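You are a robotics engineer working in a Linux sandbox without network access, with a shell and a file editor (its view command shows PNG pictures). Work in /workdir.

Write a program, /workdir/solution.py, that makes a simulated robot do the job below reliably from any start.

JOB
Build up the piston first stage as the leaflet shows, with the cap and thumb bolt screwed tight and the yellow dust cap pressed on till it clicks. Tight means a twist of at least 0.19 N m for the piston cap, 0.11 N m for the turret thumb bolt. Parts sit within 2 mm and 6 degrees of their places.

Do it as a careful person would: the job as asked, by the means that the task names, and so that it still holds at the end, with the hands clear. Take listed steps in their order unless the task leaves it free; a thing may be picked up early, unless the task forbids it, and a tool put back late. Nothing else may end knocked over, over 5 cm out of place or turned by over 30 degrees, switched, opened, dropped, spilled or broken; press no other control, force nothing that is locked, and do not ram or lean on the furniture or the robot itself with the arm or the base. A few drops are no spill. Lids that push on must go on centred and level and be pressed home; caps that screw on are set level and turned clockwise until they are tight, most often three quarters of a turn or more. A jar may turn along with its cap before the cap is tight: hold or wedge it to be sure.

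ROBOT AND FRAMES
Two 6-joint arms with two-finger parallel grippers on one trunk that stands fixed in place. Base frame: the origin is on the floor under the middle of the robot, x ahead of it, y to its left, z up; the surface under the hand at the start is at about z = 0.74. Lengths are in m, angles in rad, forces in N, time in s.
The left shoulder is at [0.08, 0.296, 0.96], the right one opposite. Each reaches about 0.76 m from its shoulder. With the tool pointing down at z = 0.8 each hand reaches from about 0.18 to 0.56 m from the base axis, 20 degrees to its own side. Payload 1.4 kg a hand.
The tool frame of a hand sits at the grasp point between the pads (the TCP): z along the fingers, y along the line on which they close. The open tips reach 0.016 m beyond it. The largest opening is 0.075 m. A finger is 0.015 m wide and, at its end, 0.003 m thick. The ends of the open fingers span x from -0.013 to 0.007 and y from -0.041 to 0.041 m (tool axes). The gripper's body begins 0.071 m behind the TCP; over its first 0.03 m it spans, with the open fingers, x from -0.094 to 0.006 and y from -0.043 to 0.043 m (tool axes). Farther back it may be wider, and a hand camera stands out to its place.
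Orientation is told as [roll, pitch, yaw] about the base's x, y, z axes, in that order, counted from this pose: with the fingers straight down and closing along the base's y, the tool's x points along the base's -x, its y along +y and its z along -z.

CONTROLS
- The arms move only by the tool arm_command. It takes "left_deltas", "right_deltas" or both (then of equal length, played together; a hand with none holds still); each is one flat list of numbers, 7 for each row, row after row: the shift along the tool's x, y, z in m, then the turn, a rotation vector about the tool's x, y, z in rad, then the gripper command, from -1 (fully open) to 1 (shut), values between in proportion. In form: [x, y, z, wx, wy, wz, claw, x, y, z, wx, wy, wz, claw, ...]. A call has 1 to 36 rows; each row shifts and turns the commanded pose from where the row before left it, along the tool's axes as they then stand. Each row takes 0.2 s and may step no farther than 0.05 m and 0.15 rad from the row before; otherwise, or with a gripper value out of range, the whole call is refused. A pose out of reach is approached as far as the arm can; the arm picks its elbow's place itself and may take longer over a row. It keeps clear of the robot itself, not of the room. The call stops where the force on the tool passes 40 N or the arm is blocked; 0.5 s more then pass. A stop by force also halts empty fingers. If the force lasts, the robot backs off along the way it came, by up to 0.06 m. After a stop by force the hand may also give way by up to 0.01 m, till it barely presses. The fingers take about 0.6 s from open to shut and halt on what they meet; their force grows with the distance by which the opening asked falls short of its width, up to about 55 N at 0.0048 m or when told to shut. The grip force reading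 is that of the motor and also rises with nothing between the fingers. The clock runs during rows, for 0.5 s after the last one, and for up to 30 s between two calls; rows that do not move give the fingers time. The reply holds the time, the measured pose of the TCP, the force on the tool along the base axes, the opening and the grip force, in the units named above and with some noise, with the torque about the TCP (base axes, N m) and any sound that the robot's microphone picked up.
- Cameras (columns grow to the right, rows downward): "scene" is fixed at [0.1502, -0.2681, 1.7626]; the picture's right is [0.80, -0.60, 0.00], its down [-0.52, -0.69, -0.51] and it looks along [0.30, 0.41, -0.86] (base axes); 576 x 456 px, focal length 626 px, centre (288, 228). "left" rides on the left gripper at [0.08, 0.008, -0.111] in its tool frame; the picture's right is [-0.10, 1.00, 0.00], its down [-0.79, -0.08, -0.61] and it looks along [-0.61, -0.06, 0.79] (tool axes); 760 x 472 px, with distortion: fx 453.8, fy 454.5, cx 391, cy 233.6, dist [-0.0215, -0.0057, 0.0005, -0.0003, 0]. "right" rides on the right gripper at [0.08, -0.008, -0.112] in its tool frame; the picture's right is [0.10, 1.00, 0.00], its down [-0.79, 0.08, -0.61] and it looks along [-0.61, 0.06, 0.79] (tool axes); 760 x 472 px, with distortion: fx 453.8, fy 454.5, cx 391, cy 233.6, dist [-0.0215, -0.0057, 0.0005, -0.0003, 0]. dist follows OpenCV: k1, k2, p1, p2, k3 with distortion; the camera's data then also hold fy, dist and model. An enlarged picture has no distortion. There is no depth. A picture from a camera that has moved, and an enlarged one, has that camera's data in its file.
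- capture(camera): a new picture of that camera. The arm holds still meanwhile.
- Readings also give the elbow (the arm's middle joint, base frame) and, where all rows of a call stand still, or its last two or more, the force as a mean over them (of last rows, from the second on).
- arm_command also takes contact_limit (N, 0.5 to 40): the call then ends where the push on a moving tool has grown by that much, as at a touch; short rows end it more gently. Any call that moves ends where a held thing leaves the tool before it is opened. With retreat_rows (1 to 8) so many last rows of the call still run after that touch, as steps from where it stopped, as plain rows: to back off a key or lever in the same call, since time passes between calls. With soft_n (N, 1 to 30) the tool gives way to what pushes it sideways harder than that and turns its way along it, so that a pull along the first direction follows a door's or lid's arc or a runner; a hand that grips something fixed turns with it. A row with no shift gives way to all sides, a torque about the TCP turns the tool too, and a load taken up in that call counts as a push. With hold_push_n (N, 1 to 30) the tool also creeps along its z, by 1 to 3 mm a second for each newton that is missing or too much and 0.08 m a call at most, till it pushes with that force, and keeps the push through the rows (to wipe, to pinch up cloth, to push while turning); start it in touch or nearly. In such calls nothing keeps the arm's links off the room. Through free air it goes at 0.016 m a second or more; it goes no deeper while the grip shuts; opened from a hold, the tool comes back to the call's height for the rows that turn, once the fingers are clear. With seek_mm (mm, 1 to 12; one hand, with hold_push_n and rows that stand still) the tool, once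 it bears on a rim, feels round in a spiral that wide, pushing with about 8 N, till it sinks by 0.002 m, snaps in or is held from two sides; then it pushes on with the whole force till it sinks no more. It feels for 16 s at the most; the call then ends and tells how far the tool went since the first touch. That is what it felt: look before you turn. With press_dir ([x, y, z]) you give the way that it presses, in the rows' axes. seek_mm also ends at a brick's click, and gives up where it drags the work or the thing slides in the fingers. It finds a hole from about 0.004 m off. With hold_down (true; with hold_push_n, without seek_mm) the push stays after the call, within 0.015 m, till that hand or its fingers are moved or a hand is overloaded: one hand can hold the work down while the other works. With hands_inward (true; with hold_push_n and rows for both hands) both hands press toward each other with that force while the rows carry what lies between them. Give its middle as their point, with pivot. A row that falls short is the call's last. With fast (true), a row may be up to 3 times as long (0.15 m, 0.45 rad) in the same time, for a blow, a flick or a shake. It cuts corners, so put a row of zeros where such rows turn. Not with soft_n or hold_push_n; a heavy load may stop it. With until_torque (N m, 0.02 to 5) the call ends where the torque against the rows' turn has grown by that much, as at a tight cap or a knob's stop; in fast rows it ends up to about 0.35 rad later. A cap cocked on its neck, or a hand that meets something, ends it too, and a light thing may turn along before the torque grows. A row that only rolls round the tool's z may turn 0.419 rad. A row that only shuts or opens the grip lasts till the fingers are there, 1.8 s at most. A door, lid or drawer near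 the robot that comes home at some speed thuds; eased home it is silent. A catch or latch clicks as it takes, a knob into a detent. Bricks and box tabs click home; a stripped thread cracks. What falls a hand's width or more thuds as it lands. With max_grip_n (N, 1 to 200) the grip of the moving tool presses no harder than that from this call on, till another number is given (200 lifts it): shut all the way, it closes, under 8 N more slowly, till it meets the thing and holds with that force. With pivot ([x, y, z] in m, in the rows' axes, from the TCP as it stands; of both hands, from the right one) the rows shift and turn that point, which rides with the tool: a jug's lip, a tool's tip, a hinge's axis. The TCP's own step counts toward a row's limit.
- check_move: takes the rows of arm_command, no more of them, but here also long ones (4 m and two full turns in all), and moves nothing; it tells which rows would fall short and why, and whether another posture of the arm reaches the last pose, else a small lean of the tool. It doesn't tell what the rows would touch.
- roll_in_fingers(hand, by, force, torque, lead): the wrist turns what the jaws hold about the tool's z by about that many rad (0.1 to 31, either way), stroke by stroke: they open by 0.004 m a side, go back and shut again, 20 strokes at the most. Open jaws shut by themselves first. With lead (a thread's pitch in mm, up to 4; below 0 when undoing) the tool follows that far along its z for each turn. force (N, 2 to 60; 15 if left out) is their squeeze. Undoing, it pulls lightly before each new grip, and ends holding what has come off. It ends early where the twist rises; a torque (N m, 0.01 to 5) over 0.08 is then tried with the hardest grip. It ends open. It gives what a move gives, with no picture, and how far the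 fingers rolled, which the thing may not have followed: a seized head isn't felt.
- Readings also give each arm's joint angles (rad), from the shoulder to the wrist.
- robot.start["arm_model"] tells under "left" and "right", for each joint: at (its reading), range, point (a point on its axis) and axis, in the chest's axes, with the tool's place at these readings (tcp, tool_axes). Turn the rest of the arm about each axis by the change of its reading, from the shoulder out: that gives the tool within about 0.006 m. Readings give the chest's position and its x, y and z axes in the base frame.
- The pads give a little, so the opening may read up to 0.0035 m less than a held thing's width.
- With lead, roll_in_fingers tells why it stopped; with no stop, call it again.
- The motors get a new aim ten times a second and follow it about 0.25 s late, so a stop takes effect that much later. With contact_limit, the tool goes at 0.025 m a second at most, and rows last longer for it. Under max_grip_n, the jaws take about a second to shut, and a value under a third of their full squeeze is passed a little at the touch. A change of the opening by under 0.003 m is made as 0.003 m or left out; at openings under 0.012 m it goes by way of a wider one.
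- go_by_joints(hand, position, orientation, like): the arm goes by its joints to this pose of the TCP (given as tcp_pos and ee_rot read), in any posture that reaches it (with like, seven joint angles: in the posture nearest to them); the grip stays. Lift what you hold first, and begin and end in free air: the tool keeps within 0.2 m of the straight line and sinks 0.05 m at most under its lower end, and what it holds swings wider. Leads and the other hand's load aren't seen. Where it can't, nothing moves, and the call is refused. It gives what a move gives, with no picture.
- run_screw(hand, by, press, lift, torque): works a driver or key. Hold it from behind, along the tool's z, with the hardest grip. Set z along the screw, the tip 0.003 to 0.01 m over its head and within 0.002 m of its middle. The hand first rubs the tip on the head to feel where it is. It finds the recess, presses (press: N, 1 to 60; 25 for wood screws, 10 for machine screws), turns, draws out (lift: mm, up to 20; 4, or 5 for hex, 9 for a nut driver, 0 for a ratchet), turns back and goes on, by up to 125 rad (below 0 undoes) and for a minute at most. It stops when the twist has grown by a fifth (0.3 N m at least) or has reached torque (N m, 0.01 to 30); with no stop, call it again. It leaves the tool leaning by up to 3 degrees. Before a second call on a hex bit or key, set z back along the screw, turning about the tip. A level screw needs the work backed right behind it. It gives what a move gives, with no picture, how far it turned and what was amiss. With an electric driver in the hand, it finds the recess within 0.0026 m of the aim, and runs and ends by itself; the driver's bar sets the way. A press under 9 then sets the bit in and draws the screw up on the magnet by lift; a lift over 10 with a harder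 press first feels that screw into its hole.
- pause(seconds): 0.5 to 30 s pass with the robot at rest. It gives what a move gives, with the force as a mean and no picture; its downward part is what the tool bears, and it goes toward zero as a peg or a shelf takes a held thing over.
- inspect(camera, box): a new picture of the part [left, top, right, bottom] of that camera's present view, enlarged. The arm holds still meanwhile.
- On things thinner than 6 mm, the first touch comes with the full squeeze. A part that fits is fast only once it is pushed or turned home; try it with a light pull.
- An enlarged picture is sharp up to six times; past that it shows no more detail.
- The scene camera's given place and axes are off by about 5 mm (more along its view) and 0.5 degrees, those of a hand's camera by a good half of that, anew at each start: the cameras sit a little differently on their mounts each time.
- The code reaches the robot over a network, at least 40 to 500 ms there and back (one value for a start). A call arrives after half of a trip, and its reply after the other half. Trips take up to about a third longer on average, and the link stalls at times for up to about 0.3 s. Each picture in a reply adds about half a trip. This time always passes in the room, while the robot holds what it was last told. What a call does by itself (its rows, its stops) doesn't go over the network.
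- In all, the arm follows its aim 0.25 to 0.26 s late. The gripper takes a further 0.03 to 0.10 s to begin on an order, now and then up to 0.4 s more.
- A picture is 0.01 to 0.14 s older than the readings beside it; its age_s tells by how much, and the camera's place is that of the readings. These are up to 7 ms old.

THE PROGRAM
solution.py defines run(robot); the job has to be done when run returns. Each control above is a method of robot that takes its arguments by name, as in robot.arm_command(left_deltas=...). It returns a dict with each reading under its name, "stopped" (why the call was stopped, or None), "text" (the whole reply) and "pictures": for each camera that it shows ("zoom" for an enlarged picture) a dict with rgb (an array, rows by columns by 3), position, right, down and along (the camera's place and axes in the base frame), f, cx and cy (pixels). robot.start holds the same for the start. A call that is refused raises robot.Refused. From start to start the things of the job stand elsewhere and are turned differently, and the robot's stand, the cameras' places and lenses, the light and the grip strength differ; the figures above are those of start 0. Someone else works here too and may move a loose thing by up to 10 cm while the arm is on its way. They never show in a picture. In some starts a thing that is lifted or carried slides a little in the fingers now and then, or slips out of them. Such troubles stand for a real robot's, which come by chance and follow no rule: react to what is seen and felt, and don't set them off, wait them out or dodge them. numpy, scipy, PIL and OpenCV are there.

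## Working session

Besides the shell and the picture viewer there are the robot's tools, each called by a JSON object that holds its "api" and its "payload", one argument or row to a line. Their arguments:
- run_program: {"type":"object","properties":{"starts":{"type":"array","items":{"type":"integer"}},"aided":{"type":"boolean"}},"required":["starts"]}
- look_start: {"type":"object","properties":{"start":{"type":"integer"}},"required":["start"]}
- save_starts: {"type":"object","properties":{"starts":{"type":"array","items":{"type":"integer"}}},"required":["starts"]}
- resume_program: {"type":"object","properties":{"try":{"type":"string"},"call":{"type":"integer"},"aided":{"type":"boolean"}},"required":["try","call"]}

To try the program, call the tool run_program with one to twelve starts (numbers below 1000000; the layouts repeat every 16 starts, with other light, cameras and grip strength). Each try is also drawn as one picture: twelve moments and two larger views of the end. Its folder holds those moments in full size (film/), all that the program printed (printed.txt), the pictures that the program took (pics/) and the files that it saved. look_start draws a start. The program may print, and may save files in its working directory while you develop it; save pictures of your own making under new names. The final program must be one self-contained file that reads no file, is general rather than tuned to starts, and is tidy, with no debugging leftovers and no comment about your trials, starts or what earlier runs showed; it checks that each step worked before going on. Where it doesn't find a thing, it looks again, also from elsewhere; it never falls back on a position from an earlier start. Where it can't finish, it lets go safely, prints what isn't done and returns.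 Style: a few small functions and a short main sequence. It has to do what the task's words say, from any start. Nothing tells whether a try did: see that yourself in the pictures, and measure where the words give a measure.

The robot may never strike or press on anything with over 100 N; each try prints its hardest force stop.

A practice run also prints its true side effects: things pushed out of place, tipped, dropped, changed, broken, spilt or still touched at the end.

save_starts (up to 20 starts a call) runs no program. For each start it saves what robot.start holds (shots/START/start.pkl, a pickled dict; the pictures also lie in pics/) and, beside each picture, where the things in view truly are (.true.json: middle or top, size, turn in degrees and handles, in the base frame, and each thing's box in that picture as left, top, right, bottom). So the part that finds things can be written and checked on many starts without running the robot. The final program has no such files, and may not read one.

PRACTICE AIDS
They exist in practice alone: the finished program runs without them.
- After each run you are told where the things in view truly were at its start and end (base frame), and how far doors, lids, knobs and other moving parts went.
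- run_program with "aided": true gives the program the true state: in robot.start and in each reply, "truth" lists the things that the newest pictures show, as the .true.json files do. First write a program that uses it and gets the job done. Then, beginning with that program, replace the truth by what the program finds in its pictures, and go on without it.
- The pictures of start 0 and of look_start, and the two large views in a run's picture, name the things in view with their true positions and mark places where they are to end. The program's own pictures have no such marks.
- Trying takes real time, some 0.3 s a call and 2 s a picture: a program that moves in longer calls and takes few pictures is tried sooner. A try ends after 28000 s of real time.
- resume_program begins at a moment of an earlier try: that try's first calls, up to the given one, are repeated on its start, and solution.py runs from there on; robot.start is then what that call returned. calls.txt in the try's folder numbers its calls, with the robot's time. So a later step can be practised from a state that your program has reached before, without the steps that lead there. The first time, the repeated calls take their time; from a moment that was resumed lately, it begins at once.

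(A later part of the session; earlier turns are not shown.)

View /workdir/m.png

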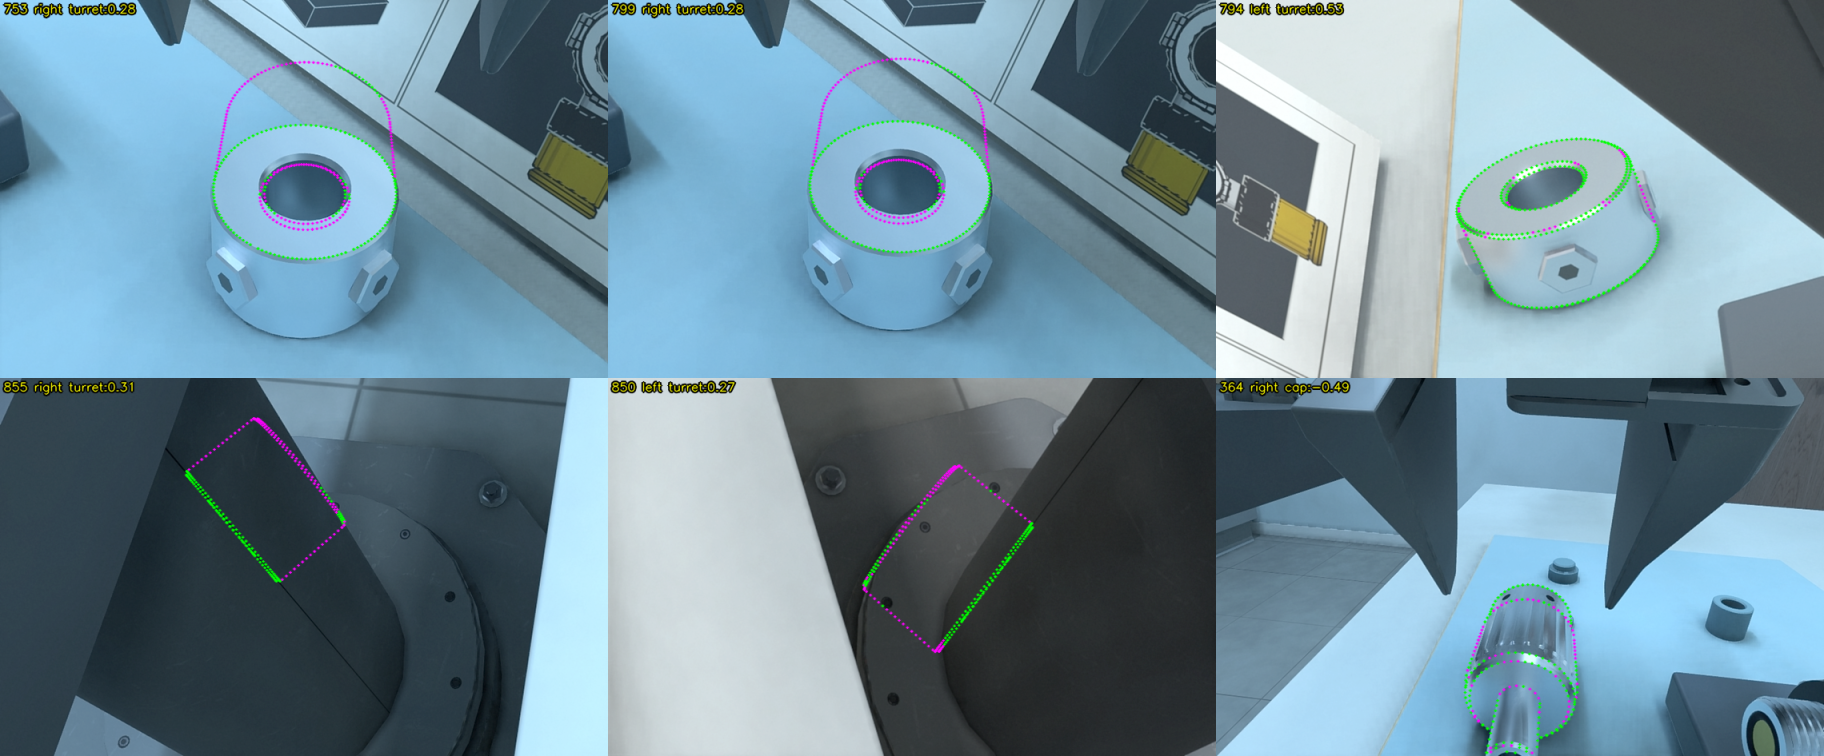

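```bash
cd /workdir; wc -l dev/src/*; cat dev/src/a_geom.py dev/src/b_shapes.py dev/src/c_vision.py
```

```text
  222 dev/src/a_geom.py
   38 dev/src/b_shapes.py
  200 dev/src/c_vision.py
  217 dev/src/d_arm.py
  160 dev/src/e_cell.py
  168 dev/src/f_plan.py
  147 dev/src/g_find.py
  226 dev/src/h_work.py
  114 dev/src/i_fasten.py
   84 dev/src/j_main.py
 1576 total
"""Builds up the piston first stage: seat, shim, spring, piston, cap, washer, turret, thumb bolt, dust cap.

Poses are 4 x 4 matrices in the site frame: its origin lies on the job board under the body's axis, the inlet
points along -x. Things are found by fitting the outlines of their known shapes to the edges in a picture.
"""
from contextlib import suppress
from dataclasses import dataclass
from itertools import product

import cv2
import numpy as np
from numpy.linalg import inv, norm
from scipy.ndimage import binary_fill_holes
from scipy.optimize import least_squares
from scipy.spatial.transform import Rotation

MM, DEG = 0.001, np.pi / 180
X, Y, Z = np.eye(3)


class Trouble(Exception):
    """A step did not work."""


class Lost(Exception):
    """A part is nowhere to be found."""


class NoWay(Trouble):
    """A move is not possible; nothing has moved."""


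class Stopped(Trouble):
    """A move ended early."""


# ---------------------------------------------------------------- geometry

def rot(vector):
    return cv2.Rodrigues(np.array(vector, float))[0]


def frame(axes=np.eye(3), origin=(0, 0, 0)):
    pose = np.eye(4)
    pose[:3, :3], pose[:3, 3] = axes, origin
    return pose


def shift(vector):
    return frame(origin=vector)


def turn(vector, about=(0, 0, 0)):
    return frame(rot(vector), about - rot(vector) @ about)


def rotvec(pose):
    return Rotation.from_matrix(pose[:3, :3]).as_rotvec()


def apply(pose, points):
    return points @ pose[:3, :3].T + pose[:3, 3]


def apply_each(poses, points):
    return np.einsum('nij,kj->nki', poses[:, :3, :3], points) + poses[:, None, :3, 3]


def unit(vectors):
    return vectors / (norm(vectors, axis=-1, keepdims=True) + 1e-12)


def swing(start, end):
    """The shortest turn that takes one direction into another."""
    axis = np.cross(start, end)
    return unit(axis) * np.arctan2(norm(axis), start @ end)


def polyline(corners, step, weight):
    """Outline points along a chain of corners: place, direction and weight of each."""
    rows = []
    for a, b in zip(corners, corners[1:]):
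        count = max(1, int(norm(b - a) / step))
        share = (np.arange(count)[:, None] + 0.5) / count
        rows.append(np.c_[a + share * (b - a), np.tile([*unit(b - a), weight], (count, 1))])
    return np.vstack(rows)


# ---------------------------------------------------------------- solids

class Section:
    """The signed distance to a polygon that is given in mm."""

    def __init__(self, corners, cell):
        corners = np.array(corners, float)
        self.cell, self.low, self.high = cell * MM, (corners.min(0) - 6) * MM, (corners.max(0) + 6) * MM
        filled = np.zeros(((self.high - self.low) / self.cell + 2).astype(int)[::-1], np.uint8)
        cv2.fillPoly(filled, [np.round((corners * MM - self.low) / self.cell).astype(np.int32)], 1)
        outer, inner = (cv2.distanceTransform(mask, cv2.DIST_L2, 5) for mask in (1 - filled, filled))
        self.grid = (outer - inner + filled) * self.cell

    def distance(self, u, v):
        near_u, near_v = np.clip(u, self.low[0], self.high[0]), np.clip(v, self.low[1], self.high[1])
        column, row = ((w - low) / self.cell + 0.5 for w, low in zip((near_u, near_v), self.low))
        return self.grid[row.astype(int), column.astype(int)] + np.hypot(u - near_u, v - near_v)


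class Turned:
    """A solid of revolution. Its section runs anticlockwise as (radius, height, how plainly that rim shows).

    A weight below zero marks a rim that only stands for the grain of the surface, like the coils of a spring.
    """

    def __init__(self, *corners):
        table = np.array([(*corner, 1)[:3] for corner in corners], float)
        self.corners, self.weights = table[:, :2] * MM, table[:, 2]
        (self.radius, self.height), self.size = self.corners.max(0), norm(self.corners, axis=1).max()
        self.rims = np.vstack([np.insert(self.corners, 1, 0, axis=1) @ rot(k * np.pi / 6 * Z) for k in range(12)])
        self.section = Section(np.c_[np.where(table[:, 0] > 0, table[:, 0], -3), table[:, 1]], 0.1)

    def distance(self, points):
        return self.section.distance(np.hypot(points[..., 0], points[..., 1]), points[..., 2])

    def outline(self, eye, step):
        rows, sides = [], np.roll(self.corners, -1, 0) - self.corners
        for k, ((r, z), (dr, dz)) in enumerate(zip(self.corners, sides)):
            if r == 0:
                continue
            angle = np.linspace(0, 2 * np.pi, max(10, int(2 * np.pi * r / step)), endpoint=False)
            c, s, zero = np.cos(angle), np.sin(angle), 0 * angle
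            before, after = (b * (eye[0] * c + eye[1] * s - r) > a * (eye[2] - z) for a, b in sides[[k - 1, k]])
            convex = sides[k - 1, 0] * dz > sides[k - 1, 1] * dr
            weight = np.where(before & after, self.weights[k], (before != after) & convex)
            rows.append(np.c_[r * c, r * s, z + zero, -s, c, zero, weight])
            grazing = (r + dr / dz * (eye[2] - z)) / np.hypot(*eye[:2]) if dz > 1.4 * MM else 1
            if abs(grazing) < 1:
                for a in np.arctan2(eye[1], eye[0]) + np.arccos(grazing) * np.array([1, -1]):
                    rows.append(polyline(np.array([[r, 0, z], [r + dr, 0, z + dz]]) @ rot(a * Z).T, step, 1))
        return np.vstack(rows)


class Block:
    """A box between two corners that are given in mm; its outline is the rim of its top."""

    def __init__(self, low, high, weight=0):
        self.low, self.high, self.weight = np.array(low) * MM, np.array(high) * MM, weight
        self.size, self.height = norm(np.maximum(-self.low, self.high)), self.high[2]
        self.rims = np.array(list(product(*zip(self.low, self.high))))

    def distance(self, points):
        beyond = np.maximum(self.low - points, points - self.high)
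        return norm(np.maximum(beyond, 0), axis=-1) + np.minimum(beyond.max(-1), 0)

    def outline(self, eye, step):
        (x0, y0, _), (x1, y1, z) = self.low, self.high
        corners = np.array([[x0, y0, z], [x1, y0, z], [x1, y1, z], [x0, y1, z], [x0, y0, z]])
        return polyline(corners, 2 * step, self.weight)


class Gripper:
    """A hand in its tool frame: two flat fingers, and balls for the palm, the wrist and the camera."""

    SIDE = np.array([(7, 16), (-4, 16), (-25, -15), (-38, -30), (-54, -39), (-94, -44), (-94, -58), (14, -58),
                     (8, -12)])
    SECTION = Section(SIDE, 0.5)
    EDGE = np.array([(-26.7, 0, -13.7), (-5.7, 0, 14.3), (5.8, 0, 14.6), (7, 2.3, 14), (8, 6.6, -14.2),
                     (10.5, 14.2, -39.4)]) * MM
    BALLS = np.array([(-68, 22, -85, 28), (-68, -22, -85, 28), (-16, 22, -85, 28), (-16, -22, -85, 28),
                      (-44, 0, -130, 40), (-44, 0, -180, 42), (-44, 0, -235, 45), (40, 0, -135, 18),
                      (91, 0, -125, 17)]) * MM
    SIGHT_LINE = np.array([(60, 0, -83, 10)]) * MM
    size = 0.3

    def __init__(self, gap):
        self.gap = gap

    @staticmethod
    def thickness(z):
        return np.interp(z, [-58 * MM, -12 * MM, 16 * MM], [22 * MM, 7.5 * MM, 3 * MM])

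    def distance(self, points):
        x, y, z = np.moveaxis(points, -1, 0)
        across = np.abs(y) - self.gap / 2
        fingers = np.maximum(self.SECTION.distance(x, z), np.maximum(-across, across - self.thickness(z)))
        return np.min([fingers] + [norm(points - ball[:3], axis=-1) - ball[3] for ball in self.BALLS], axis=0)

    def outline(self, eye, step):
        return np.vstack([polyline((self.EDGE + self.gap / 2 * Y) * [1, side, 1], step, 1) for side in (1, -1)])

    def finger(self, side):
        """Points round the rims of a finger."""
        rim = np.insert(self.SIDE[[5, 4, 3, 2, 1, 0, 8, 7]], 1, 0, axis=1) * MM
        x, _, z = np.vstack([rim, polyline(rim, 9 * MM, 0)[:, :3]]).T
        return np.vstack([np.c_[x, side * (self.gap / 2 + depth), z] for depth in (0 * z, self.thickness(z))])

    def probes(self, load=None):
        """Balls (x, y, z, radius) that stand for the hand and its load where their room is checked."""
        points = np.vstack([self.finger(1), self.finger(-1)] + ([load.rims()[::2]] if load else []))
        balls = np.vstack([np.insert(points, 3, 0, axis=1), self.BALLS, self.SIGHT_LINE])
        balls[:, 3] += 0.03 * np.hypot(balls[:, 0], balls[:, 2] - 0.016)
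        return balls


@dataclass(eq=False)
class Thing:
    """A solid at a pose."""
    solid: object
    pose: np.ndarray

    def distance(self, points):
        return self.solid.distance(apply(inv(self.pose), points))

    def rims(self):
        return apply(self.pose, self.solid.rims)


def ring(outer, inner, height, bevel, inner_bevel):
    return Turned((inner + inner_bevel, 0), (outer - bevel, 0, 0), (outer, bevel), (outer, height - bevel),
                  (outer - bevel, height), (inner + inner_bevel, height), (inner, height - inner_bevel),
                  (inner, inner_bevel))


# ---------------------------------------------------------------- the things of the job

SHAPES = {
    'seat': Turned((0, 0), (5.3, 0), (5.9, .6, .3), (5.9, 15.3, .2), (5.35, 16), (0, 16)),
    'shim': ring(14.55, 9.4, 3, .6, .5),
    'spring': Turned((10.8, .8, 0), (11.7, 0, 0), (13.1, .85, 0), (13.45, 1.6, 0),
                     *[(13.45, z, -1) for z in (4, 9, 14, 19, 24)], (13.45, 26.4, 0), (13.15, 27.2, 0),
                     (12, 28, 0), (10.8, 27.2, 0), (10.3, 26.4, 0), (10.3, 1.6, 0)),
    'piston': Turned((0, 0), (5.4, 0), (5.8, .4), (5.85, 30, .3), (8.5, 33), (8.5, 35.2), (16.1, 35.2, .5),
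                     (16.45, 35.5), (16.45, 38.55), (16.45, 41.3), (16.45, 44), (15.55, 45), (2.85, 45),
                     (2.85, 40, 0), (0, 40)),
    'cap': Turned((17.5, 0), (20, 0), (20.4, .2), (20.55, 16, 0), (21.5, 17.4, 0), (21.55, 49, 0), (20.4, 50.8, 0),
                  (20.4, 54.85), (18.3, 56.9, .5), (7.7, 57, .2), (7.75, 81.5), (7.05, 82), (4.5, 82), (4.5, 70, 0),
                  (0, 70), (0, 51), (17, 51, 0), (17, .5, 0)),
    'washer': ring(16.85, 8.5, 3, .55, .45),
    'turret': ring(18.9, 8.4, 22, .65, .85),
    'bolt': Turned((0, 0), (2.9, 0, .3), (3.65, .85, .3), (3.7, 12.6, .3), (12.15, 12.6, .3), (12.5, 12.9, .3),
                   (12.55, 23.45, 0), (11.35, 25), (0, 25)),
    'dust': Turned((11.8, 0), (14.2, 0), (14.2, 15.5, .5), (14.2, 16.8), (14.2, 18.7), (12.9, 20), (0, 20), (0, 16),
                   (11.8, 16, 0)),
    'body': Turned((0, 19), (11, 19, 0), (11, 34.6, 0), (14, 34.6, 0), (20.45, 39.2), (20.45, 67.2), (20.05, 68.1),
                   (16.55, 69.3, .7), (16.6, 77.25), (16.05, 78), (8.95, 77.8, .3), (9, 84.95, .6), (8.2, 86, .7),
                   (7, 86), (6.45, 85), (6.45, 50, 0), (0, 50)),
    'inlet': Turned((0, 18), (8.6, 18, 0), (9.15, 25, 0), (15.65, 25, 0), (16.45, 27.5, 0), (16.65, 34.9, 0),
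                    (15.55, 38.5, .7), (10.5, 39.35), (10.4, 50.35, 0), (9.25, 52.7, .5), (6.85, 52.7), (4.8, 52.25),
                    (0, 52.25)),
}
INLET = frame(rot(-90 * DEG * Y), 50.7 * MM * Z)
MOUTH = Thing(Turned((0, 85.9), (6.45, 85.9), (6.45, 86), (0, 86)), frame())
PLATE = Thing(Block((-49.6, -64.7, 0), (49.6, 64.7, 19.1), 0.5), frame())
BOARD = Thing(Block((-165, -280, -11), (115, 280, 0), 0.3), frame())
LEAFLET = Thing(Block((0, -320, -50), (200, 320, 310)), frame(rot(24 * DEG * Y), (0.136, 0, -0.011)))
BODY = [Thing(SHAPES['body'], frame()), Thing(SHAPES['inlet'], INLET), PLATE]
FIXTURES = [Thing(Turned((0, 0), (r, 0), (r, z), (0, z)), shift([x * MM, y * MM, 0]))
            for x, y, r, z in ((5, 135, 11, 20), (0, -135, 9, 12), (-100, 125, 11, 3), (-95, 190, 12, 9),
                               (-100, -125, 12, 9))]


# ---------------------------------------------------------------- pictures

def camera_pose(picture):
    axes = Rotation.from_matrix(np.c_[picture['right'], picture['down'], picture['along']]).as_matrix()
    return frame(axes, picture['position'])


class View:
    """An enlarged picture, the pose of its camera and the hands that may hide something in it."""

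    def __init__(self, picture, pose, hands):
        self.rgb, self.pose, self.hands = picture['rgb'], pose, hands
        self.focal, self.centre = picture['f'], np.array([picture['cx'], picture['cy']]) - 0.5
        self.size = np.array(self.rgb.shape[1::-1])
        smooth = cv2.GaussianBlur(16 * np.sqrt(self.rgb.astype(np.float32) + 8), (0, 0), 1.1)
        self.slopes = [cv2.Sobel(smooth, cv2.CV_32F, k, 1 - k, scale=1 / 8) for k in (1, 0)]
        self.maps = {}

    def pixels(self, points):
        local = apply(inv(self.pose), points)
        return self.centre + self.focal * local[..., :2] / np.maximum(local[..., 2:], 0.01)

    def scale(self, point):
        """Pixels per metre at a point."""
        return self.focal / max(apply(inv(self.pose), point)[2], 0.05)

    def sees(self, points, things):
        pixels = self.pixels(points)
        seen = ((pixels > 3) & (pixels < self.size - 4)).all(-1)
        rays = unit(self.pose[:3, 3] - points)
        steps = np.linspace(0.7, 15, 56) ** 2 * MM
        steps = steps[steps < norm(self.pose[:3, 3] - points.mean(0)) - 0.04, None]
        line, spread = points.mean(0) + rays.mean(0) * steps, norm(points - points.mean(0), axis=1).max() + MM
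        for thing in [*things, *self.hands]:
            near = norm(line - thing.pose[:3, 3], axis=1).min() < thing.solid.size + spread
            if near and thing.distance(line).min() < spread:
                seen[seen] = thing.distance(points[seen, None] + rays[seen, None] * steps).min(1) > -0.1 * MM
        return seen

    def outline(self, things, others=(), grain=False, spacing=6):
        """The visible outline of things: place, direction and weight of its points."""
        rows = []
        for thing in things:
            local = thing.solid.outline(apply(inv(thing.pose), self.pose[:3, 3]),
                                        spacing / self.scale(thing.pose[:3, 3]))
            local = local[(local[:, 6] != 0) if grain else (local[:, 6] > 0)]
            rows.append(np.c_[apply(thing.pose, local[:, :3]), local[:, 3:6] @ thing.pose[:3, :3].T, abs(local[:, 6])])
        rows = np.vstack(rows)
        rows = rows[self.sees(rows[:, :3], [*things, *others])]
        if len(rows) < 6:
            return np.array([[*things[0].pose[:3, 3], *Z, 0]])
        pixels = self.pixels(rows[:, :3])
        crowd = np.exp(-2.5 * ((pixels[:, None] - pixels) ** 2).sum(2) / spacing ** 2) @ rows[:, 6]
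        rows[:, 6] /= np.maximum(crowd / 1.5, 1)
        return rows

    def silhouette(self, points):
        """The mask of the pixels that the hull of these points covers."""
        corners = cv2.convexHull(np.clip(self.pixels(points), -9999, 9999).astype(np.int32))
        return cv2.fillConvexPoly(np.zeros(self.size[::-1], np.uint8), corners, 1)

    def regions(self, thing):
        """The pixels well within a thing's silhouette, those of a band round it, and how many make 2 mm there."""
        gap, inside = 0.002 * self.scale(thing.pose[:3, 3]), self.silhouette(thing.rims())
        depth = cv2.distanceTransform(inside, cv2.DIST_L2, 3) - cv2.distanceTransform(1 - inside, cv2.DIST_L2, 3)
        return depth > 0.7 * gap, np.abs(depth + 1.2 * gap + 2) < 0.8 * gap, gap

    def clutter(self, band):
        """How much of a band of pixels shows edges."""
        power = np.maximum(np.sqrt(sum((slope[band] ** 2).sum(1) for slope in self.slopes)) - 2, 0)
        return (power / (power + 3)).mean()

    def surface(self, core, band, gap):
        """How bright the core is against the band, and how grainy it is."""
        grey = self.rgb.mean(2, dtype=np.float32) + 1
        fine, coarse = (cv2.GaussianBlur(grey, (0, 0), share * gap) for share in (0.15, 0.6))
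        return np.array([np.median(grey[core]) / np.percentile(grey[band], 70),
                         10 * np.median(np.abs(fine - coarse)[core]) / grey[core].mean()])

    def normals(self, points, directions):
        pixels = self.pixels(points)
        return pixels, unit(self.pixels(points + 1e-4 * directions) - pixels)[:, ::-1] * [1, -1]

    def nearest_edges(self, pixels, normals, width):
        """For each pixel, how far along its normal the likeliest edge lies, and how likely that is."""
        steps = np.arange(-int(3 * width) - 2, int(3 * width) + 3)
        where = (pixels[:, None] + steps[:, None] * normals[:, None]).astype(np.float32)
        gx, gy = (cv2.remap(slope, where, None, cv2.INTER_LINEAR) for slope in self.slopes)
        nx, ny = normals.T[:, :, None, None]
        across, along = norm(gx * nx + gy * ny, axis=2), norm(gx * ny - gy * nx, axis=2)
        a, b, c = across[:, :-2], across[:, 1:-1], across[:, 2:]
        power = np.maximum(b - 2 * along[:, 1:-1] - 0.6, 0) * (b >= a) * (b > c)
        offset = steps[1:-1] + 0.5 * (a - c) / np.minimum(a - 2 * b + c, -1e-6) * (power > 0)
        likely = power / (power + 2) * np.exp(-0.5 * (offset / width) ** 2)
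        best = np.arange(len(pixels)), likely.argmax(1)
        return offset[best], likely[best]

    def edge_maps(self, cell):
        """Edge strength in eight directions, over cells of that many pixels."""
        if cell not in self.maps:
            gx, gy = self.slopes
            xx, xy, yy = (gx * gx).sum(2), (gx * gy).sum(2), (gy * gy).sum(2)
            power = np.maximum(np.sqrt(np.hypot(xx - yy, 2 * xy)) - 0.8, 0)
            angle = np.arctan2(2 * xy, xx - yy)
            maps = []
            for k in range(8):
                edges = power / (power + 2) * np.maximum(np.cos(angle - k * np.pi / 4), 0) ** 3
                edges = cv2.dilate(edges.astype(np.float32), np.ones((cell | 1, cell | 1), np.uint8))
                edges = cv2.resize(edges, None, fx=1 / cell, fy=1 / cell, interpolation=cv2.INTER_AREA)
                maps.append(np.pad(edges - 0.5 * cv2.blur(edges, (9, 9)), 1))
            self.maps[cell] = np.array(maps)
        return self.maps[cell]


def move(things, motion):
    for thing in things:
        thing.pose = motion @ thing.pose


@dataclass
class Sight:
    """Things to be found in a view, and others that may hide them.

    Each row of freedom is a shift and a turn by which they may be off. Sights that are taken together move by
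    the same mix of their rows.
    """
    view: View
    things: list
    others: list
    freedom: np.ndarray

    def outline(self, motion=frame(), **options):
        return self.view.outline([Thing(thing.solid, motion @ thing.pose) for thing in self.things], self.others,
                                 **options)

    def scale(self):
        return self.view.scale(self.things[0].pose[:3, 3])


def freedom(shifts, turns=0.0, axes=np.eye(3)):
    """Rows for shifts along three axes and for turns about them."""
    return np.kron(np.eye(2), axes[:3, :3].T) * np.r_[np.ones(3) * shifts, np.ones(3) * turns][:, None]


def search(*sights, steps=20):
    """The shift of the first sight's things with which the most outline lies on edges, and its score."""
    spans = norm(sights[0].freedom[:, :3], axis=1)
    step = np.clip(spans.max() * sights[0].scale() / steps, 2, 12) / sights[0].scale()
    mixes = [np.arange(-int(span / step), int(span / step) + 1) * step / max(span, step) for span in spans]
    mixes = np.stack(np.meshgrid(*mixes), -1).reshape(-1, len(spans))
    scores = -0.002 * norm(mixes, axis=1)
    for sight in sights:
        rows, view, cell = sight.outline(grain=True), sight.view, int(np.clip(round(step * sight.scale()), 2, 12))
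        rows = rows[::1 + len(rows) // 160]
        maps, (_, normals) = view.edge_maps(cell), view.normals(rows[:, :3], rows[:, 3:6])
        layer = np.round(np.arctan2(normals[:, 1], normals[:, 0]) * 8 / np.pi).astype(int) % 8
        points, shifts = apply(inv(view.pose), rows[:, :3]), mixes @ sight.freedom[:, :3] @ view.pose[:3, :3]
        x, y, depth = np.float32(shifts.T)[:, :, None] + np.float32(points.T)[:, None]
        row, column = (np.clip(side / depth * float(view.focal / cell) + float(centre), 0, size - 1).astype(int)
                       for side, centre, size in zip((y, x), (view.centre[::-1] + 0.5) / cell + 1, maps.shape[1:]))
        scores += maps[layer, row, column] @ rows[:, 6] / max(rows[:, 6].sum(), 15)
    return shift(mixes[scores.argmax()] @ sights[0].freedom[:, :3]), scores.max() / len(sights)


def fit(width, *sights, least=15):
    """For each sight, the motion that lays its outline on edges up to about width pixels away.

    Also gives the share of each outline, or of that least number of its points, that then lies on an edge.
    """
    centre, mix = sights[0].things[0].pose[:3, 3], np.zeros(len(sights[0].freedom))
    motions = [frame()] * len(sights)
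    for k, width in enumerate(np.r_[np.geomspace(width, 1.2, 8), 1.2]):
        if k in (0, 4):
            outlines = [(sight.outline(motion), inv(motion)) for sight, motion in zip(sights, motions)]
        normal, target, scores = np.eye(len(mix)), -mix, []
        for sight, motion, (rows, back) in zip(sights, motions, outlines):
            view, points = sight.view, apply(motion @ back, rows[:, :3])
            pixels, normals = view.normals(points, rows[:, 3:6] @ (motion @ back)[:3, :3].T)
            offset, likely = view.nearest_edges(pixels, normals, width)
            slope = np.stack([((view.pixels(points + 1e-5 * axis) - pixels) * normals).sum(1) * 1e5
                              for axis in (X, Y, Z)], 1)
            slope = np.c_[slope, np.cross(points - apply(motion, centre), slope)] @ sight.freedom.T
            weight = likely * rows[:, 6] / (2 * width) ** 2
            normal, target = normal + slope.T @ (weight[:, None] * slope), target + slope.T @ (weight * offset)
            scores.append(likely @ rows[:, 6] / max(rows[:, 6].sum(), least))
        mix = mix + np.linalg.solve(normal, target)
        motions = [shift(state[:3]) @ turn(state[3:], centre) for state in (mix @ s.freedom for s in sights)]
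    return motions, scores


def register(view, things, others, reach, tilt):
    """Corrects the view's camera pose by things whose places are known."""
    view.pose = inv(search(Sight(view, things, others, freedom([reach, reach, 0], 0, view.pose)))[0]) @ view.pose
    sight = Sight(view, things, others, freedom(reach, tilt))
    for width in (np.clip(reach * sight.scale() / 5, 5, 20), 4):
        (motion,), (score,) = fit(width, sight, least=100)
        view.pose = inv(motion) @ view.pose
    return score
```

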